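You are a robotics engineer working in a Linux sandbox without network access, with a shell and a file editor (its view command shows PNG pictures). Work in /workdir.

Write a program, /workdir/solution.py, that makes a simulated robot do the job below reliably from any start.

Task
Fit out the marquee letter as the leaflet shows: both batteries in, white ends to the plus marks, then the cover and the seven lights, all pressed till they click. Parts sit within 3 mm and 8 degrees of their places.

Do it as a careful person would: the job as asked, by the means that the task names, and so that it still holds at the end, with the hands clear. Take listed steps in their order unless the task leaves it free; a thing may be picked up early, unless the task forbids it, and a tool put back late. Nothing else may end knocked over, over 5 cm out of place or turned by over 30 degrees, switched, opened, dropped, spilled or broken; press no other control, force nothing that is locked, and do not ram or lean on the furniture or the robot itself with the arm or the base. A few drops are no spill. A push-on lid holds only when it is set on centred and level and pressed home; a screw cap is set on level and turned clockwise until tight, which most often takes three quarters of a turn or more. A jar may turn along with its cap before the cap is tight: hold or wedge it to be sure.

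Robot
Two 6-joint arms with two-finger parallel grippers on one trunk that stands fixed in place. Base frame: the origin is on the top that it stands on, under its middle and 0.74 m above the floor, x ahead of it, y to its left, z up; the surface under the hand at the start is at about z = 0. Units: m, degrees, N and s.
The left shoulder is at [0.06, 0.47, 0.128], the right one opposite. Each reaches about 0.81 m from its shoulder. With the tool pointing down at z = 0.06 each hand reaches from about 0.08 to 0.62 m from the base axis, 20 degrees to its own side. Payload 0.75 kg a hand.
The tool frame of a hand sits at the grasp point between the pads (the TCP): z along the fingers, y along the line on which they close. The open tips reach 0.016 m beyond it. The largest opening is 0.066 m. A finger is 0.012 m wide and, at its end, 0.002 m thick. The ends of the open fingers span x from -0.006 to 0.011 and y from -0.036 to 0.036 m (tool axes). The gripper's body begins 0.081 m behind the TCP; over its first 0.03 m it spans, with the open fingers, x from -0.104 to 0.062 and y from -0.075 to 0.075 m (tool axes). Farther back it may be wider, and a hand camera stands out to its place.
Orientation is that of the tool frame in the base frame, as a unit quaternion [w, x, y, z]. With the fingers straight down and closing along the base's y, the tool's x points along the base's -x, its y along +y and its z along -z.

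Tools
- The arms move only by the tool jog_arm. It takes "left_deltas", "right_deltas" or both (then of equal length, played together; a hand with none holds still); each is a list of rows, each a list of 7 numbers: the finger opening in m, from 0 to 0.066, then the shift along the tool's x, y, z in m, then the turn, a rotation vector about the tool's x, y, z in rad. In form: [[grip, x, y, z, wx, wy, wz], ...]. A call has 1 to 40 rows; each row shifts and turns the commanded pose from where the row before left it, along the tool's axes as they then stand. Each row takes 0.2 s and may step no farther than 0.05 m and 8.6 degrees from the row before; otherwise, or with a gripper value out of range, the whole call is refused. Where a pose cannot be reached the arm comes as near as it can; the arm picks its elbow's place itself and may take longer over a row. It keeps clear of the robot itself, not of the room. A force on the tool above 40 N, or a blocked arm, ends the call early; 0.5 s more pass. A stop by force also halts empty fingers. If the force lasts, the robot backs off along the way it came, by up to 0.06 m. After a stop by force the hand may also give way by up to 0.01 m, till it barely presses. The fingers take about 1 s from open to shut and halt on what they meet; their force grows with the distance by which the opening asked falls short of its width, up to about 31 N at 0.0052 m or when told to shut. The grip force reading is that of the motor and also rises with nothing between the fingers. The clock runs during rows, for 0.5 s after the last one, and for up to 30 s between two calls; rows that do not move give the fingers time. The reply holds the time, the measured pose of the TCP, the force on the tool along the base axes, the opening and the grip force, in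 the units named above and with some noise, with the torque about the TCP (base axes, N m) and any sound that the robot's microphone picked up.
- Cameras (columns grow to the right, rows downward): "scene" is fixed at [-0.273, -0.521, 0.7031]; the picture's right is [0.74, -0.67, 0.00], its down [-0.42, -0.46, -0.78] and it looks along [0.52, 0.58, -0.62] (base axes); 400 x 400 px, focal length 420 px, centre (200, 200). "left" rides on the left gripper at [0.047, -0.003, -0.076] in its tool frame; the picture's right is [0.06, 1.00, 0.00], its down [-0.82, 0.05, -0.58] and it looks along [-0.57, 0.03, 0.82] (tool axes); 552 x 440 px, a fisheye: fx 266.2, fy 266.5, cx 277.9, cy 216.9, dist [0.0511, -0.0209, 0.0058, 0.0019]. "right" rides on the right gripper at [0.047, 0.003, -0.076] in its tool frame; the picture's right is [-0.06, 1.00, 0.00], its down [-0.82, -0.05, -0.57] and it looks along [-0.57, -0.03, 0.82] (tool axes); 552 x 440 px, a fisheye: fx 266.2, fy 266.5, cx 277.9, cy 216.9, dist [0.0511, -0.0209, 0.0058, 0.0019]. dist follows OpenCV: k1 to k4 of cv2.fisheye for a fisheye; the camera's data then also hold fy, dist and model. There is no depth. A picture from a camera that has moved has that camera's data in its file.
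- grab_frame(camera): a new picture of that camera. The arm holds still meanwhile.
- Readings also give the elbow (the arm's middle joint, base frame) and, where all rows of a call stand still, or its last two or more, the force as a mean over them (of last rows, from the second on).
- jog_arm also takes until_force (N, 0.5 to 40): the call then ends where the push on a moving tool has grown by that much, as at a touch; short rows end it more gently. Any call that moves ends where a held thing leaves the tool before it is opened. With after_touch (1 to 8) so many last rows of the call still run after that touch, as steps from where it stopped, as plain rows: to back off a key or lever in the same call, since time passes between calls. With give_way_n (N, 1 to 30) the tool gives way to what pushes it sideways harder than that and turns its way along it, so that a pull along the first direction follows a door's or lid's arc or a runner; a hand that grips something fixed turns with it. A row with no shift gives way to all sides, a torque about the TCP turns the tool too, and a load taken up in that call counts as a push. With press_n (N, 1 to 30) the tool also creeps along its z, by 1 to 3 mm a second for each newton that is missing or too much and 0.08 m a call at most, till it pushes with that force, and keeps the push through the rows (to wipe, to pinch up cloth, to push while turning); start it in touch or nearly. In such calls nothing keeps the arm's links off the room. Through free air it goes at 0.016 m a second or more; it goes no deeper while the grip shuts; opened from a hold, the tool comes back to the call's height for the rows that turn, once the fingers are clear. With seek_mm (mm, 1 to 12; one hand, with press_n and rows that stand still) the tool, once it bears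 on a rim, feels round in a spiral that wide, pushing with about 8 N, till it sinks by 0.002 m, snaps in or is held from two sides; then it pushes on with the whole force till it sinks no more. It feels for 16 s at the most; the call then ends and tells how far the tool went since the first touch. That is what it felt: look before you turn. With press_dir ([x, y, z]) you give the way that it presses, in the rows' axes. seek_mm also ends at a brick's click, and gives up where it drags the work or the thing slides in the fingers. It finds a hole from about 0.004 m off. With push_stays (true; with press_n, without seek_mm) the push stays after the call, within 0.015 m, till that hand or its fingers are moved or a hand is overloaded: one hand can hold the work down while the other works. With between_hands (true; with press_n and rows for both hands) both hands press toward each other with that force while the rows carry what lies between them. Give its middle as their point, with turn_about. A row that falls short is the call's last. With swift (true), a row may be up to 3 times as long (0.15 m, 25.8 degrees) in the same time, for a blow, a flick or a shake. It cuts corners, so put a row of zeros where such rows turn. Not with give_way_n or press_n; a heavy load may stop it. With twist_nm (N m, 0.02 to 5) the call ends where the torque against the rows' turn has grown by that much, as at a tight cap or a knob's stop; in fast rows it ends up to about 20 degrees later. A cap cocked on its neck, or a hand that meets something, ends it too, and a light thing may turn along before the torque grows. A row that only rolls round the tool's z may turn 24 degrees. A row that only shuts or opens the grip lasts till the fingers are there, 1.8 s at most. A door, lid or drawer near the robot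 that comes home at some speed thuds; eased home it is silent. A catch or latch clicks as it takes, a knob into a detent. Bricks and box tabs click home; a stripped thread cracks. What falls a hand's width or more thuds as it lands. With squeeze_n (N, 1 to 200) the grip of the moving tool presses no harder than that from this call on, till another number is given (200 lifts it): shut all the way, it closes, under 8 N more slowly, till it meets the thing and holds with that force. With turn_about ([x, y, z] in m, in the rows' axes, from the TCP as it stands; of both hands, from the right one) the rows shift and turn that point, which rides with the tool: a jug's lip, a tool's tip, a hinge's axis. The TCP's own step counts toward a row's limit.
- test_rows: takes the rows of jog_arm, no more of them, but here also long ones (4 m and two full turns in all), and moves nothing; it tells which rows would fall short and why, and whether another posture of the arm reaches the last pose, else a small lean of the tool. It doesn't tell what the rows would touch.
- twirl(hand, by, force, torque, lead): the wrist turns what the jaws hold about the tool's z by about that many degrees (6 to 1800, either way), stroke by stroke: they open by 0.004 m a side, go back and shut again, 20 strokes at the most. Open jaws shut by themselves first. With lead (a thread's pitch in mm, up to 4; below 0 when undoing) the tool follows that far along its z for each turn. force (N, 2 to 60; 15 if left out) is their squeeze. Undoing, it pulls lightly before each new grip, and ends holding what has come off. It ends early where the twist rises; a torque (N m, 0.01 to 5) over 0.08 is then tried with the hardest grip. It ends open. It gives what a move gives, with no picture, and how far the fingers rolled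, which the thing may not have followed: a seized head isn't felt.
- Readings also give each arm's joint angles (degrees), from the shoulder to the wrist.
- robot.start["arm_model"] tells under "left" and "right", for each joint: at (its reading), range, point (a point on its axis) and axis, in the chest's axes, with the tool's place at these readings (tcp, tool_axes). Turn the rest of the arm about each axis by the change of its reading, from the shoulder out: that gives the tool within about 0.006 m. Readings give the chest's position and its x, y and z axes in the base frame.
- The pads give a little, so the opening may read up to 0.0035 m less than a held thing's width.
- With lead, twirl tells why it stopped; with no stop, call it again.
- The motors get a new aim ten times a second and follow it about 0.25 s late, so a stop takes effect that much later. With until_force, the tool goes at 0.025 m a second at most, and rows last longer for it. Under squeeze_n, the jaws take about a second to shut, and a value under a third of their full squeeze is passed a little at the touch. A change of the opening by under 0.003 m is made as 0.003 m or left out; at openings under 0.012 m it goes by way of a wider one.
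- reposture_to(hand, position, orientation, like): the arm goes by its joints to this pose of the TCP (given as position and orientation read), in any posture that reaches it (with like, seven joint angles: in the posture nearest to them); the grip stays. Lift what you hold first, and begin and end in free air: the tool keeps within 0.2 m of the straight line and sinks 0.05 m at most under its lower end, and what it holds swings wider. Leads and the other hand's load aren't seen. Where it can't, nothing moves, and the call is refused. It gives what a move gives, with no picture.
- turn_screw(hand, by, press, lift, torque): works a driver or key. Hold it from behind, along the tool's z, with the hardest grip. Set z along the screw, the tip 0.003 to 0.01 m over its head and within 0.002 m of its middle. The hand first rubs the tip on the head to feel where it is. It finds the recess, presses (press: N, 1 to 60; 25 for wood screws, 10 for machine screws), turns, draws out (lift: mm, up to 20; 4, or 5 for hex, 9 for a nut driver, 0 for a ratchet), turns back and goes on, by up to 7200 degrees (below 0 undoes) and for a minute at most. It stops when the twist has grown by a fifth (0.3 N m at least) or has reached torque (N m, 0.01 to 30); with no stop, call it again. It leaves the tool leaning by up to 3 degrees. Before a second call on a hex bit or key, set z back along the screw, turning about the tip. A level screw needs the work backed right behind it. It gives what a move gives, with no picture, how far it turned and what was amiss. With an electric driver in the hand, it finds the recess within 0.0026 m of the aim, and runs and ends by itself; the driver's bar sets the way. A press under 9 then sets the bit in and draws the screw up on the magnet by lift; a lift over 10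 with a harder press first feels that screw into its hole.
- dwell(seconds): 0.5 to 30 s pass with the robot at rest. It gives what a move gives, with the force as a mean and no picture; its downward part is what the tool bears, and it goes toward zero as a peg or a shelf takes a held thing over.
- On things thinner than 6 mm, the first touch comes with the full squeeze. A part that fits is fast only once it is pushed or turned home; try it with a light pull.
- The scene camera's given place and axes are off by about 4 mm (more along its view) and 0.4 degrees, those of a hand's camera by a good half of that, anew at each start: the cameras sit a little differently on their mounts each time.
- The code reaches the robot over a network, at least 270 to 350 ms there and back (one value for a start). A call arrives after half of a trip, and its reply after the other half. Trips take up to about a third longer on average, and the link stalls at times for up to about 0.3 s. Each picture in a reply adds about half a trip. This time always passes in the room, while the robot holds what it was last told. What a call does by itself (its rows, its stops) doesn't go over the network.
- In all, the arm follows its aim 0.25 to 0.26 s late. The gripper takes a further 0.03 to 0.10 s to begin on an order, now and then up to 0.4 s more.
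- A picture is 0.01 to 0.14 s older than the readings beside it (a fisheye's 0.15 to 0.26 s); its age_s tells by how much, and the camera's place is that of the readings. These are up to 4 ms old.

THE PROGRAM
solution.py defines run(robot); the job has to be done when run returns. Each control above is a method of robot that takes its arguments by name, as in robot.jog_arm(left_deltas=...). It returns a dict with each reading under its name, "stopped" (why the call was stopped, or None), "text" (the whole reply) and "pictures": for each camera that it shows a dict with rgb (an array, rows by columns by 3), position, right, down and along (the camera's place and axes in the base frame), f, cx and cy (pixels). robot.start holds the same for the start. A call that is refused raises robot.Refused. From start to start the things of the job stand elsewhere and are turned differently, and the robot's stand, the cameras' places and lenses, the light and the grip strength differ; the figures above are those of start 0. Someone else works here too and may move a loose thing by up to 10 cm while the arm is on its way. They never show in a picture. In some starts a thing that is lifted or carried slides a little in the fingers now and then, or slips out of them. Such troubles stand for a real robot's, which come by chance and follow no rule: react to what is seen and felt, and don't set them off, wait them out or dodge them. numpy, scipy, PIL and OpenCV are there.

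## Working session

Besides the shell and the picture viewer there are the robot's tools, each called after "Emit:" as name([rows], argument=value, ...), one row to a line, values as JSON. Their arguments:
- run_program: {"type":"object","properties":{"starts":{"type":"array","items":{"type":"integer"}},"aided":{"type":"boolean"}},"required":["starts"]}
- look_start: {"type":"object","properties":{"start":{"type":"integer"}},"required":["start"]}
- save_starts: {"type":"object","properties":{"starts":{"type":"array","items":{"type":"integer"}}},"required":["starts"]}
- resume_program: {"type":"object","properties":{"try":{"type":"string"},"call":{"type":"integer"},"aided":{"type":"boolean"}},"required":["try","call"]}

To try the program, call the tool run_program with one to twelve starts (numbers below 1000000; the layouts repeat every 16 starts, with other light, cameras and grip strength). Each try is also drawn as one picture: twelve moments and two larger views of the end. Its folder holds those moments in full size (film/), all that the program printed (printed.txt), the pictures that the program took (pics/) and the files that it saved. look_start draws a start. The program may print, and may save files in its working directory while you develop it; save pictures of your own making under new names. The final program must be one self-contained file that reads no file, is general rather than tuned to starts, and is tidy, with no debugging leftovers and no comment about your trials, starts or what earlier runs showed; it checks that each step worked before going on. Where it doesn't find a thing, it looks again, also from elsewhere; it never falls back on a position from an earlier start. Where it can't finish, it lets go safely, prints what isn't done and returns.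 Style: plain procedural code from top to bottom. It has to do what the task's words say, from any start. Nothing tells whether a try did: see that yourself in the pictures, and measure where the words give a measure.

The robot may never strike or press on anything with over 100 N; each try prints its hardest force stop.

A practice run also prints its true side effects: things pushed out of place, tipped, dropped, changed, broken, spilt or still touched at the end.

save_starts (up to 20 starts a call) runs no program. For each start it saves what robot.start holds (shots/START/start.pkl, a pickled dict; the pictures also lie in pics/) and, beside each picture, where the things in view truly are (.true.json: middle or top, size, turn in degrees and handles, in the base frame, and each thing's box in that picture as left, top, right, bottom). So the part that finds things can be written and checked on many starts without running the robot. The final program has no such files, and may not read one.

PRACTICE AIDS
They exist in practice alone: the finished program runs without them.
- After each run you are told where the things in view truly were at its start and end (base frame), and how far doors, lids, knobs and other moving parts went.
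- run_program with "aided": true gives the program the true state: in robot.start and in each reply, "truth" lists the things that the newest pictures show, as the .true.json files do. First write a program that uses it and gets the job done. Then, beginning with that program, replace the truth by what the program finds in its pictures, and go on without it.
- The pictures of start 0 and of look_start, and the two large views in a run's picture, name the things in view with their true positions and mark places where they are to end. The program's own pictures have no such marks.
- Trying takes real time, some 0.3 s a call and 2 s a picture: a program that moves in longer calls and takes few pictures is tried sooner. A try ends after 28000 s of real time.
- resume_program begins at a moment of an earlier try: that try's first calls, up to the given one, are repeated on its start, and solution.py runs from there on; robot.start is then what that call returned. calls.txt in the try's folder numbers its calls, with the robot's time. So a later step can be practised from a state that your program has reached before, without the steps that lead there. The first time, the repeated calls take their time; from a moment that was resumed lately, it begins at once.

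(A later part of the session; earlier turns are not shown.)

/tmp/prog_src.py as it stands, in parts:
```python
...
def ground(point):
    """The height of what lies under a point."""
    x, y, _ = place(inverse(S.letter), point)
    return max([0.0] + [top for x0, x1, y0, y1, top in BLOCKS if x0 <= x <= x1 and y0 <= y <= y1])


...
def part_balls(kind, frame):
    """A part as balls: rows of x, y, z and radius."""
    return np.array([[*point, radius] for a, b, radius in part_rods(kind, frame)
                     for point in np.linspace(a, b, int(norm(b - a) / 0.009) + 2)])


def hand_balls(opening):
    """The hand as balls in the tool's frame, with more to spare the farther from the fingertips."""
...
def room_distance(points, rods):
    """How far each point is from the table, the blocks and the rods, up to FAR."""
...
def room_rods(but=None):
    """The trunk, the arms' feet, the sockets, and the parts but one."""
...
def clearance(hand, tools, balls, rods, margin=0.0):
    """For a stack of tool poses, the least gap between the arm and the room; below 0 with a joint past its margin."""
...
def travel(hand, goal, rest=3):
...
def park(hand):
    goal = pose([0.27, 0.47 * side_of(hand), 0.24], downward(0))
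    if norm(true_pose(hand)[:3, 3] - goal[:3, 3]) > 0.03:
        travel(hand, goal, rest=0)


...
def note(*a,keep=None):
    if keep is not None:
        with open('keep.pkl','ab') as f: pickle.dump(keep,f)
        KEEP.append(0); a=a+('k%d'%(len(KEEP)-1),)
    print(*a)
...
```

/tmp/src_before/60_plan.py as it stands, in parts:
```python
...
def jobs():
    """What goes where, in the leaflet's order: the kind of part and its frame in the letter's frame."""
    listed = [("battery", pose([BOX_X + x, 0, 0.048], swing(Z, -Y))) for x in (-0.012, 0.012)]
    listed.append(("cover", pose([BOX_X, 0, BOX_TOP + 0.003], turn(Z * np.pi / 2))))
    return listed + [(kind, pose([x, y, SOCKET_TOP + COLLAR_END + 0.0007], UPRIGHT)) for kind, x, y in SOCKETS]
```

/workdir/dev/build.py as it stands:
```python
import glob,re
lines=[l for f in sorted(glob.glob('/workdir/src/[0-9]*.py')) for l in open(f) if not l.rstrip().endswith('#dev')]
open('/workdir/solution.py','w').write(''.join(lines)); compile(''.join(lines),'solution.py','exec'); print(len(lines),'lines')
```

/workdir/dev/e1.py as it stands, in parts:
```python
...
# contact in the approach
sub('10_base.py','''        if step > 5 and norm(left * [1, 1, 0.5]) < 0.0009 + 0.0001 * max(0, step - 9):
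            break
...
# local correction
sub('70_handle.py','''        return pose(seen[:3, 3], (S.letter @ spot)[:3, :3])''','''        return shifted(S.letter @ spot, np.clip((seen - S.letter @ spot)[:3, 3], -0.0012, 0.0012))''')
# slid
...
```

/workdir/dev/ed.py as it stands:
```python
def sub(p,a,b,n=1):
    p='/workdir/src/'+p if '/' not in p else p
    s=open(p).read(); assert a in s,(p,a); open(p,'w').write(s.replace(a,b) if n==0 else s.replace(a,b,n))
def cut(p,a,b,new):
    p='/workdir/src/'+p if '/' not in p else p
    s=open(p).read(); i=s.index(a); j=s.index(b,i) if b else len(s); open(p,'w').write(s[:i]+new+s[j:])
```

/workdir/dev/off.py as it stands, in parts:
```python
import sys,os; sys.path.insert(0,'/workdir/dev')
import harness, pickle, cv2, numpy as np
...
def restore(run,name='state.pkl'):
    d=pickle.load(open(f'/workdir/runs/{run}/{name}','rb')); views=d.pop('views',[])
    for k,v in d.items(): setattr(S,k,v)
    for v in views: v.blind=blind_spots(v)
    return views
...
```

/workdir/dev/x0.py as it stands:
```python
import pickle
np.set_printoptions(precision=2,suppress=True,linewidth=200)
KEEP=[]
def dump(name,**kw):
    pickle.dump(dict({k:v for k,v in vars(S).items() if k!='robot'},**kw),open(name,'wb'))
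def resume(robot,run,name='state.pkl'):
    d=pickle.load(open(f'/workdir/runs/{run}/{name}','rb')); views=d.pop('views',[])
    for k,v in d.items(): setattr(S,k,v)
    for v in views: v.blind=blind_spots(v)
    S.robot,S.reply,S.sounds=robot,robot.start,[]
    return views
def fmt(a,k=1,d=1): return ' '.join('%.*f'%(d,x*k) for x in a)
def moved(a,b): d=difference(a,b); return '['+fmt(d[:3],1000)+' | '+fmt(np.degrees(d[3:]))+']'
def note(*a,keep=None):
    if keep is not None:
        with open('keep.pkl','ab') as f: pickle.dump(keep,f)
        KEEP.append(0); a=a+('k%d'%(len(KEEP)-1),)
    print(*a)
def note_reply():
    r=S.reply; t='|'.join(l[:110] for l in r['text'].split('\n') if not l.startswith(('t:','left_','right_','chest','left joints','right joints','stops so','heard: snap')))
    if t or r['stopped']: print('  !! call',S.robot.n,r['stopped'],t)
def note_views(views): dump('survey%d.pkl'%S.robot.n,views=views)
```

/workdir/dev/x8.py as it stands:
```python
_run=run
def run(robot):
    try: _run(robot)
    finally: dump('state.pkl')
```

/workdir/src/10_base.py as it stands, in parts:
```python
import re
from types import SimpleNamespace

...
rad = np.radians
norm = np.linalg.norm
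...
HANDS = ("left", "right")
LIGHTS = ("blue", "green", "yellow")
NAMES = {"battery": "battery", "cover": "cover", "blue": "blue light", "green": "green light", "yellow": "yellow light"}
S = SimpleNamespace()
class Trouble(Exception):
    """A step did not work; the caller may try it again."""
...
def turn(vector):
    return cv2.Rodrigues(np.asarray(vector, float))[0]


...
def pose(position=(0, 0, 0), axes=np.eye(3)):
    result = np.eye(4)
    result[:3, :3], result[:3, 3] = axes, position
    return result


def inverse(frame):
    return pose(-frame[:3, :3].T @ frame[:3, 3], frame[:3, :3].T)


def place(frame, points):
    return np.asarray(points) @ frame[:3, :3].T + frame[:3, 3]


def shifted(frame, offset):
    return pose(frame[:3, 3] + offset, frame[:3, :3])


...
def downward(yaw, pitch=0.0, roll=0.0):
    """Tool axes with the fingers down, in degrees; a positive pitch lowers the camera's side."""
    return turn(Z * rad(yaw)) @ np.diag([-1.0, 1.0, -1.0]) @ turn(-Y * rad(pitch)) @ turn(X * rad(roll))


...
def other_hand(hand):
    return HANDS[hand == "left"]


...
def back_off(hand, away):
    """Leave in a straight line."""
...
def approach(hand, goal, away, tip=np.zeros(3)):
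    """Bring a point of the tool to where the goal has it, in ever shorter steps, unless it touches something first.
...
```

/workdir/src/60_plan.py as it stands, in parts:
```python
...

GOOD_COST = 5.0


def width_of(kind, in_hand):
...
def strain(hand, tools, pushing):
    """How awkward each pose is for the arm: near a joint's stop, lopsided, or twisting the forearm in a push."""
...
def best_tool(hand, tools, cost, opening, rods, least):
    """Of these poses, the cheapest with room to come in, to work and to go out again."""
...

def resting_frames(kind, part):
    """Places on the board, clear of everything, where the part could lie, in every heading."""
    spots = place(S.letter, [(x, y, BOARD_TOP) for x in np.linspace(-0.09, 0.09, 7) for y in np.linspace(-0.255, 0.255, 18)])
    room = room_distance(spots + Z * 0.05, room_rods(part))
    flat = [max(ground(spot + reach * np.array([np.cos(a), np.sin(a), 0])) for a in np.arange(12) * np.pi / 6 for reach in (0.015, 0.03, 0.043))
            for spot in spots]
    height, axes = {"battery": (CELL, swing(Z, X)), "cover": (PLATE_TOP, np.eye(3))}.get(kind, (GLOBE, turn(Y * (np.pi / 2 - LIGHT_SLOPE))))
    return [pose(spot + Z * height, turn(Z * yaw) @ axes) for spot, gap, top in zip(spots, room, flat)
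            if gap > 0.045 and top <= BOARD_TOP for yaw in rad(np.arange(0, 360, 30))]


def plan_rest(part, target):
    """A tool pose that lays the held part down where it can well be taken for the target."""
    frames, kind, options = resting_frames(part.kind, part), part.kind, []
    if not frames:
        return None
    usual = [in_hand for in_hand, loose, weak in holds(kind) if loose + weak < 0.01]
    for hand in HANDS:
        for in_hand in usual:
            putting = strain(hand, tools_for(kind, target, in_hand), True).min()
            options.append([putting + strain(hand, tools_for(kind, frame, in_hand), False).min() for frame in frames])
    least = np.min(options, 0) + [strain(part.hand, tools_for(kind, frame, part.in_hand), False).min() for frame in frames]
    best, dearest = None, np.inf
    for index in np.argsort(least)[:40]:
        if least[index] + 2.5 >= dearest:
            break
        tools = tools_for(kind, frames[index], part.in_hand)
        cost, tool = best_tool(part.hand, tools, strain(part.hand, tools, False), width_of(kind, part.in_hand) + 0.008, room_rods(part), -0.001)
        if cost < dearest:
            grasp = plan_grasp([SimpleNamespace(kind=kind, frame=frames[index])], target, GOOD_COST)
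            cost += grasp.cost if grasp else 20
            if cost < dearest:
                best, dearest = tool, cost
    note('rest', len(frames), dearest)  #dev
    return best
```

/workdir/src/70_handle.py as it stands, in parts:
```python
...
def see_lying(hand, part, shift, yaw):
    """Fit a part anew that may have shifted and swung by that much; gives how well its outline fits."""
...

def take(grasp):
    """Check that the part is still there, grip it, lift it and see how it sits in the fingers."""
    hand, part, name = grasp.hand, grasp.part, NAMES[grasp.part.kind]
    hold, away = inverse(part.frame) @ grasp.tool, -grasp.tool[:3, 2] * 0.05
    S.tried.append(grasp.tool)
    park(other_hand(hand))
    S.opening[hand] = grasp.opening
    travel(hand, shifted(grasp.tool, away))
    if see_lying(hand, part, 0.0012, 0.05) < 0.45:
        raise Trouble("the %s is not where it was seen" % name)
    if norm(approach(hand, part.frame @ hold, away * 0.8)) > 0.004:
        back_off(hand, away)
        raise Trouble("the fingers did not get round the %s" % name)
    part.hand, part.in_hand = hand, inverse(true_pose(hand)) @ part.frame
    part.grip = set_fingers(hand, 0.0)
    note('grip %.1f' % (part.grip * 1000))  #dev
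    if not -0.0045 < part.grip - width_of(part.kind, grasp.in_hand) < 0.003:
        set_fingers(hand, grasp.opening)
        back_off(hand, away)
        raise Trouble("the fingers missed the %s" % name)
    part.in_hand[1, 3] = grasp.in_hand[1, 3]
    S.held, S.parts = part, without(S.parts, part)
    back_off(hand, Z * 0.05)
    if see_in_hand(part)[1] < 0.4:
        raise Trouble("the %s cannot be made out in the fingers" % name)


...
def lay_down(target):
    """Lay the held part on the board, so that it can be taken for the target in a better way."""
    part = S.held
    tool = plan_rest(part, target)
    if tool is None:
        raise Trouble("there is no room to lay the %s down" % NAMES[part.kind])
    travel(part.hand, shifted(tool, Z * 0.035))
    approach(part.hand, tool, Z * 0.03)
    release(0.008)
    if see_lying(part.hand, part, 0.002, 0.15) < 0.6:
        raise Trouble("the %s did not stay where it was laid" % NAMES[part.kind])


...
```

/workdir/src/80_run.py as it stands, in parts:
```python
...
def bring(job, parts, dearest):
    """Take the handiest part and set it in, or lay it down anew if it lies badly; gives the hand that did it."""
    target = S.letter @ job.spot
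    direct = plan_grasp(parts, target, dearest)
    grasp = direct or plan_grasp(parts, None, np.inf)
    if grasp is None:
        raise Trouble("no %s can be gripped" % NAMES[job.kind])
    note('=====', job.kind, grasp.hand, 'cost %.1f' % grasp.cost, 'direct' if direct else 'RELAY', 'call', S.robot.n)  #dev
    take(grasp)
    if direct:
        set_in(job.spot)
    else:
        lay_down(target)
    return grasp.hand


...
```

View /workdir/v/a.png

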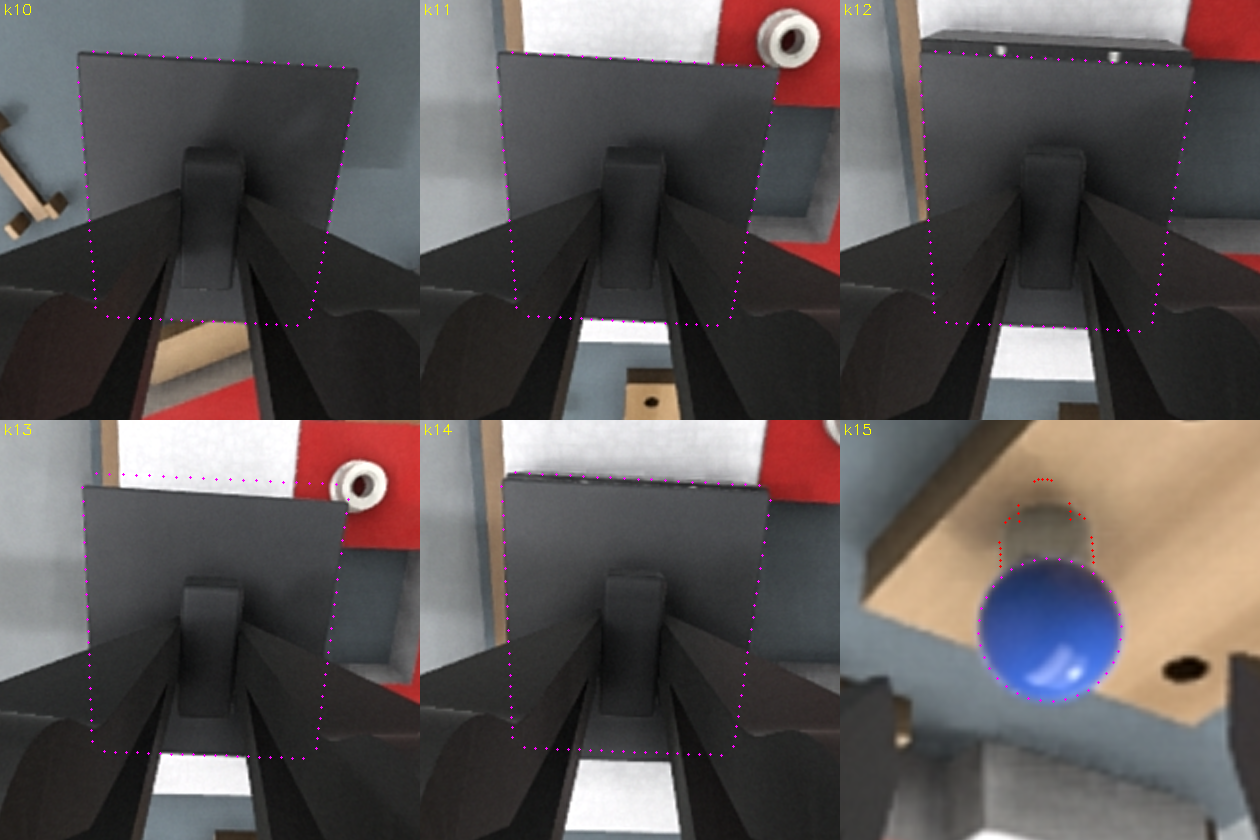

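```bash
cd /workdir && cat > dev/e2.py <<'E'
import sys; sys.path.insert(0,'/workdir/dev')
from ed import *
cut('60_plan.py','def resting_frames(','    usual = [in_hand','''def plan_rake(part):
    """A tool pose with one fingertip behind a round part that is hemmed in, and the way to drag it clear."""
    middle, radius, opening = part.frame[:3, 3], CELL if part.kind == "battery" else GLOBE, 0.03
    rods, balls, best = room_rods(part), part_balls(part.kind, part.frame), SimpleNamespace(cost=np.inf)
    for heading in range(0, 360, 15):
        way = turn(Z * rad(heading)) @ X
        gaps = [(room_distance(balls[:, :3] + Z * 0.004 + way * far, rods) - balls[:, 3]).min() for far in (0, 0.005, 0.012, RAKE)]
        if abs(way @ part.frame[:3, 2]) > 0.5 or min(gaps) < gaps[0] - 0.0005:
            continue
        tools, dislikes = [], []
        for side, pitch, roll, rise in product((-1, 1), (0, -15, 15, -30, 30), (0, -12, 12, -22, 22), rad([10, 25, 38, 50])):
            axes = downward(heading + 90 * side, pitch, roll)
            tip = middle - way * (radius * np.cos(rise) + 0.0005) + Z * radius * np.sin(rise)
            tools.append(pose(tip - axes @ [0.0015, side * opening / 2, 0.016], axes))
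            dislikes.append(6 * rise + abs(pitch) / 30 - 300 * room_distance(middle[None] + way * RAKE + Z * 0.012, rods)[0])
        tools = np.array(tools)
        for hand in HANDS:
            free = np.minimum(*(clearance(hand, pose(way * far) @ tools, hand_balls(opening), rods) for far in (RAKE / 2, RAKE))) > 0
            cost, tool = best_tool(hand, tools[free], (strain(hand, tools, True) + dislikes)[free], opening, rods, 0.0)
            if cost < best.cost:
                best = SimpleNamespace(cost=cost, part=part, hand=hand, tool=tool, opening=opening, way=way)
    return best


def resting_frames(part, tilt):
    """Places on the board, clear of everything, where the part could lie with this tilt, in every heading."""
    spots = place(S.letter, [(x, y, BOARD_TOP) for x in np.linspace(-0.09, 0.09, 7) for y in np.linspace(-0.255, 0.255, 18)])
    room = room_distance(spots + Z * 0.05, room_rods(part))
    flat = [max(ground(spot + reach * np.array([np.cos(a), np.sin(a), 0])) for a in np.arange(12) * np.pi / 6 for reach in (0.015, 0.03, 0.043))
            for spot in spots]
    axes = turn(Y * (tilt + {"battery": np.pi / 2, "cover": 0.0}.get(part.kind, np.pi / 2 - LIGHT_SLOPE)))
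    height = max(radius - z for _, _, z, radius in part_balls(part.kind, pose(axes=axes))) - 0.001 * (part.kind not in LIGHTS)
    return [pose(spot + Z * height, turn(Z * yaw) @ axes) for spot, gap, top in zip(spots, room, flat)
            if gap > 0.045 and top <= BOARD_TOP for yaw in rad(np.arange(0, 360, 30))]


def plan_rest(part, target, tilt):
    """A tool pose that lays the held part down where it can well be taken for the target."""
    frames, kind, options = resting_frames(part, tilt), part.kind, []
    if not frames:
        return None
''')
sub('60_plan.py','GOOD_COST = 5.0\n','GOOD_COST = 5.0\nRAKE = 0.025\n')
sub('10_base.py','from types import','from itertools import product\nfrom types import')
sub('70_handle.py','''    tool = plan_rest(part, target)
    if tool is None:
        raise Trouble("there is no room to lay the %s down" % NAMES[part.kind])
''','''    for tilt in rad([0, 25, -25, 50, 75]):
        tool = plan_rest(part, target, tilt)
        if tool is not None:
            break
    else:
        raise Trouble("there is no room to lay the %s down" % NAMES[part.kind])
''')
cut('70_handle.py','def take(grasp):','    part.hand, part.in_hand = hand','''def reach(plan):
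    """Check that the plan's part is still there and bring the open fingers round it; gives the way back."""
    hand, part, name = plan.hand, plan.part, NAMES[plan.part.kind]
    hold, away = inverse(part.frame) @ plan.tool, -plan.tool[:3, 2] * 0.05
    S.tried.append(plan.tool)
    park(other_hand(hand))
    S.opening[hand] = plan.opening
    travel(hand, shifted(plan.tool, away))
    if see_lying(hand, part, 0.0012, 0.05) < 0.45:
        raise Trouble("the %s is not where it was seen" % name)
    if norm(approach(hand, part.frame @ hold, away * 0.8)) > 0.004:
        back_off(hand, away)
        raise Trouble("the fingers did not get round the %s" % name)
    return away


def rake(parts):
    """Drag one of the parts out into the open with a fingertip."""
    plan = min(map(plan_rake, parts), key=lambda plan: plan.cost)
    if plan.cost == np.inf:
        raise Trouble("no %s can be reached" % NAMES[parts[0].kind])
    note('===== rake', plan.hand, 'cost %.1f' % plan.cost, fmt(plan.way, 1, 2), 'call', S.robot.n)  #dev
    reach(plan)
    back_off(plan.hand, plan.way * RAKE)
    back_off(plan.hand, Z * 0.05)
    S.surveyed = False


def take(grasp):
    """Grip the part, lift it and see how it sits in the fingers."""
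    hand, part, name = grasp.hand, grasp.part, NAMES[grasp.part.kind]
    away = reach(grasp)
''')
sub('80_run.py','''    if grasp is None:
        raise Trouble("no %s can be gripped" % NAMES[job.kind])
''','''    if grasp is None:
        if job.kind != "cover":
            rake(parts)
        raise Trouble("no %s could be gripped where it lay" % NAMES[job.kind])
''')
sub('70_handle.py','''    back_off(plan.hand, Z * 0.05)
    S.surveyed = False
''','''    back_off(plan.hand, Z * 0.05)
''')
E
python dev/e2.py; grep -n "reach\b" src/*.py | grep -v "^src/[23]0" | head -20; cat > dev/a.py <<'E'
from off import *
import glob,time
v1=restore('022_start50','survey61.pkl'); p=[p for p in S.parts if norm(p.frame[:2,3]-[.239,-.156])<.01][0]
for j in S.jobs[:-1]: j.done=True
S.parts=[p]; t=time.time()
r=plan_rake(p); print(r,time.time()-t)
print(inverse(r.tool)@p.frame, clearance(r.hand,np.array([r.tool]),hand_balls(.03),room_rods(p)))
E
python dev/a.py
```

```text
src/10_base.py:100:    """Joint angles for one tool pose or a stack of them; out of reach, the arm is stretched."""
src/10_base.py:102:    reach = np.clip(norm(wrist, axis=-1), 0.02, UPPER_ARM + FOREARM - 1e-6)
src/10_base.py:105:    upper = lean - np.arccos((UPPER_ARM ** 2 + reach ** 2 - FOREARM ** 2) / (2 * UPPER_ARM * reach))
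src/10_base.py:106:    fore = lean + np.arccos((FOREARM ** 2 + reach ** 2 - UPPER_ARM ** 2) / (2 * FOREARM * reach))
src/60_plan.py:144:    flat = [max(ground(spot + reach * np.array([np.cos(a), np.sin(a), 0])) for a in np.arange(12) * np.pi / 6 for reach in (0.015, 0.03, 0.043))
src/70_handle.py:42:def reach(plan):
src/70_handle.py:64:    reach(plan)
src/70_handle.py:72:    away = reach(grasp)
namespace(cost=np.float64(-0.8887513155386881), part=namespace(kind='yellow', frame=array([[-0.15, -0.31,  0.94,  0.24],
       [-0.27,  0.93,  0.26, -0.16],
       [-0.95, -0.22, -0.23,  0.02],
       [ 0.  ,  0.  ,  0.  ,  1.  ]]), merit=np.float64(2.2266666666666666)), hand='right', tool=array([[-1.  ,  0.  ,  0.  ,  0.24],
       [ 0.  ,  0.93,  0.37, -0.17],
       [ 0.  ,  0.37, -0.93,  0.04],
       [ 0.  ,  0.  ,  0.  ,  1.  ]]), opening=0.03, way=array([-0., -1.,  0.])) 6.31110405921936
[[ 0.15  0.31 -0.94  0.  ]
 [-0.61  0.78  0.15  0.  ]
 [ 0.78  0.55  0.31  0.02]
 [ 0.    0.    0.    1.  ]] [0.]
```

```bash
cd /workdir && sed -i 's/^def reach(plan)/def come_to(plan)/; s/^    reach(plan)/    come_to(plan)/; s/away = reach(grasp)/away = come_to(grasp)/' src/70_handle.py && python dev/build.py && python dev/lint.py; dev/use.sh x0.py x8.py
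```

```text
1639 lines
unused ['run']
read_pose undefined set() unread set() shadows {'y', 'x'}
straight undefined set() unread set() shadows {'i'}
sample undefined set() unread set() shadows {'i'}
blind_spots undefined set() unread set() shadows {'outline', 'y', 'x'}
find_edges undefined set() unread set() shadows {'i'}
spot_letter undefined set() unread set() shadows {'y', 'i', 'x'}
chosen undefined set() unread set() shadows {'outline'}
cover_outline undefined set() unread {'kind'} shadows set()
ground undefined set() unread set() shadows {'y', 'x'}
part_rods undefined set() unread set() shadows {'y'}
hand_balls undefined set() unread set() shadows {'y', 'i', 'x'}
room_distance undefined set() unread set() shadows {'y', 'x'}
room_rods undefined set() unread set() shadows {'y', 'x'}
by_joints undefined set() unread set() shadows {'i'}
standing_in undefined set() unread set() shadows {'y', 'x'}
meet_letter undefined set() unread set() shadows {'y', 'x'}
holds undefined set() unread set() shadows {'x'}
resting_frames undefined set() unread set() shadows {'y', 'x'}
see_in_hand undefined set() unread set() shadows {'x'}
list_jobs undefined set() unread set() shadows {'y', 'x'}
S set() longest 144
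```

Emit:
run_program(starts=[54,55,56,57,58,59,60,61,62,63,66,68])

```text
start 54: the program ran to its end; ended at 787 s after 416 calls; force stops 0; side effects: none; picture: runs/023_start54/film.png
truly, at the start (base frame, m): purple battery middle [0.11, 0.243, 0.007], turned 38.0 degrees; purple battery middle [0.233, 0.199, 0.018], turned -145.0 degrees; battery cover middle [0.386, 0.12, 0.021], turned -58.0 degrees; yellow globe light middle [0.235, -0.2, 0.032], turned -90.0 degrees; yellow globe light middle [0.344, -0.257, 0.02], turned -2.0 degrees; yellow globe light middle [0.198, -0.231, 0.02], turned 73.0 degrees; yellow globe light middle [0.222, -0.398, 0.009], turned -124.0 degrees; green globe light middle [0.235, -0.234, 0.032], turned -90.0 degrees; green globe light middle [0.265, -0.379, 0.009], turned -139.0 degrees; blue globe light middle [0.377, -0.179, 0.02], turned 51.0 degrees
truly, at the end (base frame, m): battery cover middle [0.21, -0.05, 0.06], turned -90.0 degrees; yellow globe light middle [0.386, 0.004, 0.055], turned -4.0 degrees; yellow globe light middle [0.266, -0.102, 0.056], turned -115.0 degrees; yellow globe light middle [0.386, -0.102, 0.055], turned -145.0 degrees; yellow globe light middle [0.266, 0.003, 0.055], turned -155.0 degrees; green globe light middle [0.326, 0.004, 0.055], turned -118.0 degrees; green globe light middle [0.326, -0.103, 0.055], turned -135.0 degrees; blue globe light middle [0.326, -0.05, 0.055], turned -136.0 degrees

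start 55: the program ran to its end; ended at 1077 s after 536 calls; force stops 0; side effects: none; picture: runs/023_start55/film.png
truly, at the start (base frame, m): purple battery middle [0.11, 0.18, 0.018], turned -124.0 degrees; purple battery middle [0.224, 0.171, 0.018], turned 3.0 degrees; battery cover middle [0.317, 0.142, 0.021], turned -78.0 degrees; yellow globe light middle [0.299, -0.275, 0.02], turned -94.0 degrees; yellow globe light middle [0.136, -0.272, 0.02], turned -156.0 degrees; yellow globe light middle [0.197, -0.396, 0.009], turned -74.0 degrees; green globe light middle [0.278, -0.322, 0.02], turned 3.0 degrees; green globe light middle [0.184, -0.172, 0.02], turned 24.0 degrees; blue globe light middle [0.32, -0.169, 0.02], turned 84.0 degrees
truly, at the end (base frame, m): battery cover middle [0.16, -0.05, 0.06], turned -90.0 degrees; yellow globe light middle [0.216, 0.004, 0.056], turned -95.0 degrees; yellow globe light middle [0.336, -0.103, 0.056], turned -85.0 degrees; yellow globe light middle [0.336, 0.003, 0.055], turned -105.0 degrees; yellow globe light middle [0.216, -0.103, 0.055], turned 86.0 degrees; green globe light middle [0.276, 0.003, 0.055], turned -103.0 degrees; green globe light middle [0.276, -0.103, 0.055], turned 106.0 degrees; blue globe light middle [0.276, -0.05, 0.055], turned -154.0 degrees

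start 56: the program ran to its end; ended at 866 s after 444 calls; force stops 0; side effects: none; picture: runs/023_start56/film.png
truly, at the start (base frame, m): purple battery middle [0.147, 0.288, 0.018], turned -118.0 degrees; purple battery middle [0.218, 0.235, 0.022], turned -90.0 degrees; battery cover middle [0.299, 0.256, 0.021], turned 22.0 degrees; yellow globe light middle [0.146, -0.105, 0.02], turned 134.0 degrees; yellow globe light middle [0.308, -0.142, 0.02], turned 61.0 degrees; yellow globe light middle [0.081, -0.167, 0.009], turned -147.0 degrees; yellow globe light middle [0.097, -0.22, 0.012], turned -135.0 degrees; green globe light middle [0.292, -0.292, 0.009], turned -131.0 degrees; green globe light middle [0.314, -0.202, 0.02], turned 59.0 degrees; blue globe light middle [0.292, -0.082, 0.02], turned 180.0 degrees; marquee leaflet middle [0.514, -0.034, 0.133], turned -94.0 degrees; red marquee letter middle [0.242, 0.05, 0.034], turned -90.0 degrees; marquee work board middle [0.243, 0.05, 0.012], turned -90.0 degrees
truly, at the end (base frame, m): battery cover middle [0.16, 0.05, 0.06], turned -90.0 degrees; yellow globe light middle [0.217, -0.002, 0.056], turned -109.0 degrees; yellow globe light middle [0.336, 0.105, 0.056], turned -115.0 degrees; yellow globe light middle [0.216, 0.104, 0.056], turned -97.0 degrees; yellow globe light middle [0.337, -0.002, 0.055], turned -117.0 degrees; green globe light middle [0.277, -0.003, 0.056], turned 177.0 degrees; green globe light middle [0.276, 0.103, 0.056], turned -89.0 degrees; blue globe light middle [0.276, 0.05, 0.056], turned 78.0 degrees

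start 57: the program ran to its end; ended at 855 s after 448 calls; force stops 0; side effects: none; picture: runs/023_start57/film.png
truly, at the start (base frame, m): purple battery middle [0.223, 0.285, 0.022], turned -90.0 degrees; purple battery middle [0.282, 0.337, 0.018], turned 11.0 degrees; battery cover middle [0.328, 0.242, 0.021], turned -171.0 degrees; yellow globe light middle [0.308, -0.138, 0.02], turned -56.0 degrees; yellow globe light middle [0.314, -0.04, 0.02], turned -106.0 degrees; yellow globe light middle [0.126, -0.11, 0.009], turned -138.0 degrees; yellow globe light middle [0.221, -0.282, 0.009], turned 117.0 degrees; green globe light middle [0.188, -0.073, 0.02], turned 149.0 degrees; green globe light middle [0.302, -0.171, 0.02], turned 162.0 degrees; blue globe light middle [0.392, -0.054, 0.02], turned -127.0 degrees; red marquee letter middle [0.292, 0.1, 0.034], turned -90.0 degrees; marquee work board middle [0.293, 0.1, 0.012], turned -90.0 degrees; marquee leaflet middle [0.581, 0.145, 0.133], turned -91.0 degrees
truly, at the end (base frame, m): battery cover middle [0.21, 0.1, 0.06], turned 90.0 degrees; yellow globe light middle [0.266, 0.047, 0.055], turned -144.0 degrees; yellow globe light middle [0.387, 0.048, 0.055], turned -86.0 degrees; yellow globe light middle [0.266, 0.153, 0.056], turned -146.0 degrees; yellow globe light middle [0.386, 0.154, 0.055], turned -165.0 degrees; green globe light middle [0.326, 0.154, 0.056], turned -125.0 degrees; green globe light middle [0.326, 0.048, 0.056], turned -113.0 degrees; blue globe light middle [0.326, 0.1, 0.056], turned 86.0 degrees; red marquee letter middle [0.292, 0.1, 0.034], turned -90.0 degrees

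start 58: the program ran to its end; ended at 889 s after 488 calls; force stops 0; side effects: none; picture: runs/023_start58/film.png
truly, at the start (base frame, m): purple battery middle [0.222, 0.248, 0.018], turned -111.0 degrees; purple battery middle [0.286, 0.214, 0.018], turned -72.0 degrees; battery cover middle [0.375, 0.216, 0.021], turned -101.0 degrees; yellow globe light middle [0.141, -0.103, 0.009], turned -63.0 degrees; yellow globe light middle [0.389, -0.218, 0.02], turned -1.0 degrees; yellow globe light middle [0.178, -0.194, 0.02], turned 130.0 degrees; yellow globe light middle [0.132, -0.247, 0.009], turned -145.0 degrees; green globe light middle [0.336, -0.24, 0.02], turned 17.0 degrees; green globe light middle [0.323, -0.295, 0.02], turned 135.0 degrees; blue globe light middle [0.382, -0.163, 0.02], turned 80.0 degrees; red marquee letter middle [0.292, 0.0, 0.034], turned -90.0 degrees; marquee leaflet middle [0.56, -0.083, 0.133], turned -87.0 degrees; marquee work board middle [0.293, 0.0, 0.012], turned -90.0 degrees
truly, at the end (base frame, m): battery cover middle [0.21, 0.0, 0.06], turned -90.0 degrees; yellow globe light middle [0.386, 0.053, 0.055], turned 102.0 degrees; yellow globe light middle [0.266, 0.053, 0.055], turned -126.0 degrees; yellow globe light middle [0.386, -0.052, 0.056], turned -76.0 degrees; yellow globe light middle [0.266, -0.053, 0.055], turned 36.0 degrees; green globe light middle [0.326, 0.053, 0.055], turned -97.0 degrees; green globe light middle [0.326, -0.053, 0.056], turned -115.0 degrees; blue globe light middle [0.326, 0.0, 0.055], turned -78.0 degrees

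start 59: the program ran to its end; ended at 1049 s after 551 calls; force stops 0; side effects: none; picture: runs/023_start59/film.png
truly, at the start (base frame, m): purple battery middle [0.173, 0.185, 0.022], turned -90.0 degrees; purple battery middle [0.233, 0.211, 0.018], turned -50.0 degrees; battery cover middle [0.331, 0.174, 0.021], turned 66.0 degrees; yellow globe light middle [0.121, -0.15, 0.02], turned 135.0 degrees; yellow globe light middle [0.273, -0.153, 0.02], turned -69.0 degrees; yellow globe light middle [0.132, -0.217, 0.02], turned -178.0 degrees; yellow globe light middle [0.19, -0.353, 0.009], turned -79.0 degrees; green globe light middle [0.302, -0.237, 0.02], turned -88.0 degrees; green globe light middle [0.294, -0.354, 0.009], turned 53.0 degrees; blue globe light middle [0.328, -0.127, 0.02], turned 68.0 degrees; red marquee letter middle [0.242, 0.0, 0.034], turned -90.0 degrees; marquee work board middle [0.243, 0.0, 0.012], turned -90.0 degrees; marquee leaflet middle [0.516, 0.06, 0.133], turned -92.0 degrees
truly, at the end (base frame, m): battery cover middle [0.159, 0.0, 0.06], turned 90.0 degrees; yellow globe light middle [0.216, -0.052, 0.056], turned -114.0 degrees; yellow globe light middle [0.215, 0.054, 0.055], turned -96.0 degrees; yellow globe light middle [0.335, 0.054, 0.055], turned -97.0 degrees; yellow globe light middle [0.336, -0.052, 0.055], turned -106.0 degrees; green globe light middle [0.276, -0.053, 0.055], turned -85.0 degrees; green globe light middle [0.276, 0.054, 0.055], turned 78.0 degrees; blue globe light middle [0.276, 0.001, 0.055], turned -125.0 degrees

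start 60: the program ran to its end; ended at 873 s after 432 calls; force stops 0; side effects: none; picture: runs/023_start60/film.png
truly, at the start (base frame, m): purple battery middle [0.139, 0.218, 0.018], turned -10.0 degrees; purple battery middle [0.088, -0.089, 0.007], turned 62.0 degrees; battery cover middle [0.331, 0.153, 0.021], turned 89.0 degrees; yellow globe light middle [0.283, -0.278, 0.02], turned -60.0 degrees; yellow globe light middle [0.314, -0.127, 0.02], turned -2.0 degrees; yellow globe light middle [0.07, -0.188, 0.009], turned 125.0 degrees; yellow globe light middle [0.11, -0.269, 0.019], turned -138.0 degrees; green globe light middle [0.227, -0.294, 0.02], turned -80.0 degrees; green globe light middle [0.186, -0.123, 0.02], turned 28.0 degrees; blue globe light middle [0.287, -0.222, 0.02], turned -58.0 degrees; marquee leaflet middle [0.523, 0.054, 0.133], turned -88.0 degrees; red marquee letter middle [0.242, 0.0, 0.034], turned -90.0 degrees; marquee work board middle [0.243, 0.0, 0.012], turned -90.0 degrees
truly, at the end (base frame, m): battery cover middle [0.16, 0.0, 0.06], turned 90.0 degrees; yellow globe light middle [0.216, 0.053, 0.055], turned -136.0 degrees; yellow globe light middle [0.216, -0.054, 0.056], turned -146.0 degrees; yellow globe light middle [0.336, -0.054, 0.055], turned -166.0 degrees; yellow globe light middle [0.336, 0.052, 0.056], turned -113.0 degrees; green globe light middle [0.276, 0.052, 0.055], turned -116.0 degrees; green globe light middle [0.276, -0.054, 0.055], turned -125.0 degrees; blue globe light middle [0.276, -0.001, 0.055], turned -105.0 degrees

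start 61: the program ran to its end; ended at 1001 s after 546 calls; force stops 0; side effects: none; picture: runs/023_start61/film.png
truly, at the start (base frame, m): purple battery middle [0.169, 0.28, 0.018], turned -27.0 degrees; purple battery middle [0.218, 0.235, 0.022], turned -90.0 degrees; battery cover middle [0.333, 0.234, 0.021], turned -5.0 degrees; yellow globe light middle [0.185, -0.1, 0.032], turned -90.0 degrees; yellow globe light middle [0.307, -0.095, 0.02], turned 14.0 degrees; yellow globe light middle [0.053, -0.158, 0.009], turned -78.0 degrees; yellow globe light middle [0.126, -0.225, 0.02], turned 150.0 degrees; green globe light middle [0.326, -0.187, 0.02], turned -100.0 degrees; green globe light middle [0.085, -0.1, 0.009], turned -124.0 degrees; blue globe light middle [0.344, -0.068, 0.02], turned 151.0 degrees; marquee leaflet middle [0.509, -0.022, 0.133], turned -93.0 degrees; red marquee letter middle [0.242, 0.05, 0.034], turned -90.0 degrees; marquee work board middle [0.243, 0.05, 0.012], turned -90.0 degrees
truly, at the end (base frame, m): battery cover middle [0.16, 0.05, 0.06], turned -91.0 degrees; yellow globe light middle [0.336, 0.103, 0.055], turned -169.0 degrees; yellow globe light middle [0.216, -0.003, 0.055], turned -97.0 degrees; yellow globe light middle [0.216, 0.103, 0.055], turned 35.0 degrees; yellow globe light middle [0.335, -0.003, 0.056], turned -74.0 degrees; green globe light middle [0.276, -0.003, 0.055], turned -78.0 degrees; green globe light middle [0.276, 0.103, 0.055], turned -75.0 degrees; blue globe light middle [0.276, 0.05, 0.055], turned -155.0 degrees

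start 62: the program ran to its end; ended at 880 s after 469 calls; force stops 0; side effects: none; picture: runs/023_start62/film.png
truly, at the start (base frame, m): purple battery middle [0.173, 0.235, 0.022], turned -90.0 degrees; purple battery middle [0.12, 0.282, 0.018], turned -4.0 degrees; battery cover middle [0.327, 0.255, 0.021], turned -114.0 degrees; yellow globe light middle [0.095, -0.052, 0.009], turned 160.0 degrees; yellow globe light middle [0.298, -0.119, 0.02], turned 43.0 degrees; yellow globe light middle [0.152, -0.187, 0.02], turned -157.0 degrees; yellow globe light middle [0.148, -0.284, 0.009], turned -75.0 degrees; green globe light middle [0.306, -0.168, 0.02], turned 114.0 degrees; green globe light middle [0.261, -0.198, 0.02], turned -82.0 degrees; blue globe light middle [0.257, -0.07, 0.02], turned 48.0 degrees; marquee leaflet middle [0.506, 0.072, 0.133], turned -91.0 degrees; red marquee letter middle [0.242, 0.05, 0.034], turned -90.0 degrees; marquee work board middle [0.243, 0.05, 0.012], turned -90.0 degrees
truly, at the end (base frame, m): battery cover middle [0.16, 0.049, 0.06], turned -90.0 degrees; yellow globe light middle [0.217, -0.004, 0.055], turned 6.0 degrees; yellow globe light middle [0.216, 0.103, 0.055], turned -123.0 degrees; yellow globe light middle [0.337, -0.003, 0.055], turned -153.0 degrees; yellow globe light middle [0.336, 0.104, 0.056], turned -81.0 degrees; green globe light middle [0.276, -0.003, 0.055], turned -65.0 degrees; green globe light middle [0.276, 0.103, 0.055], turned -75.0 degrees; blue globe light middle [0.276, 0.05, 0.055], turned -175.0 degrees

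start 63: the program ran to its end; ended at 977 s after 509 calls; force stops 0; side effects: none; picture: runs/023_start63/film.png
truly, at the start (base frame, m): purple battery middle [0.22, 0.279, 0.018], turned -46.0 degrees; purple battery middle [0.305, 0.294, 0.018], turned 84.0 degrees; battery cover middle [0.398, 0.235, 0.021], turned -90.0 degrees; yellow globe light middle [0.421, -0.203, 0.02], turned -110.0 degrees; yellow globe light middle [0.414, -0.09, 0.02], turned -110.0 degrees; yellow globe light middle [0.249, -0.145, 0.02], turned -109.0 degrees; yellow globe light middle [0.206, -0.298, 0.009], turned -165.0 degrees; green globe light middle [0.151, -0.094, 0.009], turned 3.0 degrees; green globe light middle [0.38, -0.178, 0.02], turned 122.0 degrees; blue globe light middle [0.32, -0.07, 0.02], turned 31.0 degrees; red marquee letter middle [0.342, 0.05, 0.034], turned -90.0 degrees; marquee work board middle [0.343, 0.05, 0.012], turned -90.0 degrees; marquee leaflet middle [0.604, 0.121, 0.133], turned -89.0 degrees
truly, at the end (base frame, m): battery cover middle [0.26, 0.05, 0.06], turned -91.0 degrees; yellow globe light middle [0.316, -0.002, 0.055], turned -95.0 degrees; yellow globe light middle [0.436, -0.002, 0.055], turned -87.0 degrees; yellow globe light middle [0.316, 0.103, 0.055], turned -106.0 degrees; yellow globe light middle [0.436, 0.104, 0.055], turned -165.0 degrees; green globe light middle [0.376, 0.103, 0.055], turned 104.0 degrees; green globe light middle [0.376, -0.003, 0.055], turned -94.0 degrees; blue globe light middle [0.376, 0.05, 0.055], turned -124.0 degrees

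start 66: the program ran to its end; ended at 1264 s after 651 calls; force stops 0; side effects: none; picture: runs/023_start66/film.png
truly, at the start (base frame, m): purple battery middle [0.188, 0.187, 0.007], turned -100.0 degrees; purple battery middle [0.337, 0.087, 0.018], turned 68.0 degrees; battery cover middle [0.412, 0.108, 0.021], turned 31.0 degrees; yellow globe light middle [0.244, -0.151, 0.02], turned -86.0 degrees; yellow globe light middle [0.329, -0.251, 0.032], turned -90.0 degrees; yellow globe light middle [0.254, -0.253, 0.02], turned 142.0 degrees; yellow globe light middle [0.177, -0.298, 0.009], turned -141.0 degrees; green globe light middle [0.201, -0.178, 0.015], turned 164.0 degrees; green globe light middle [0.231, -0.227, 0.02], turned 7.0 degrees; blue globe light middle [0.366, -0.209, 0.02], turned 149.0 degrees; red marquee letter middle [0.342, -0.05, 0.034], turned -90.0 degrees; marquee work board middle [0.343, -0.05, 0.012], turned -90.0 degrees; marquee leaflet middle [0.617, -0.023, 0.133], turned -94.0 degrees
truly, at the end (base frame, m): battery cover middle [0.26, -0.05, 0.06], turned 90.0 degrees; yellow globe light middle [0.316, -0.104, 0.056], turned -119.0 degrees; yellow globe light middle [0.436, 0.002, 0.055], turned 2.0 degrees; yellow globe light middle [0.436, -0.104, 0.055], turned -125.0 degrees; yellow globe light middle [0.316, 0.002, 0.056], turned -48.0 degrees; green globe light middle [0.376, -0.103, 0.055], turned -147.0 degrees; green globe light middle [0.376, 0.003, 0.055], turned -116.0 degrees; blue globe light middle [0.376, -0.051, 0.055], turned -116.0 degrees

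start 68: the program ran to its end; ended at 1039 s after 542 calls; force stops 0; side effects: none; picture: runs/023_start68/film.png
truly, at the start (base frame, m): purple battery middle [0.152, 0.274, 0.018], turned -166.0 degrees; purple battery middle [0.212, 0.281, 0.018], turned -80.0 degrees; battery cover middle [0.324, 0.207, 0.021], turned -16.0 degrees; yellow globe light middle [0.174, -0.074, 0.02], turned -101.0 degrees; yellow globe light middle [0.349, -0.089, 0.02], turned -91.0 degrees; yellow globe light middle [0.185, -0.168, 0.032], turned -90.0 degrees; yellow globe light middle [0.167, -0.277, 0.009], turned -68.0 degrees; green globe light middle [0.263, -0.188, 0.021], turned -160.0 degrees; green globe light middle [0.305, -0.261, 0.012], turned -53.0 degrees; blue globe light middle [0.308, -0.137, 0.02], turned -35.0 degrees; marquee leaflet middle [0.513, 0.049, 0.133], turned -92.0 degrees; red marquee letter middle [0.242, 0.05, 0.034], turned -90.0 degrees; marquee work board middle [0.243, 0.05, 0.012], turned -90.0 degrees
truly, at the end (base frame, m): battery cover middle [0.161, 0.05, 0.06], turned -90.0 degrees; yellow globe light middle [0.217, -0.002, 0.056], turned -113.0 degrees; yellow globe light middle [0.337, -0.002, 0.055], turned -135.0 degrees; yellow globe light middle [0.336, 0.104, 0.055], turned -17.0 degrees; yellow globe light middle [0.217, 0.103, 0.055], turned -146.0 degrees; green globe light middle [0.276, 0.103, 0.055], turned -77.0 degrees; green globe light middle [0.277, -0.003, 0.055], turned 145.0 degrees; blue globe light middle [0.277, 0.05, 0.055], turned -106.0 degrees
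```

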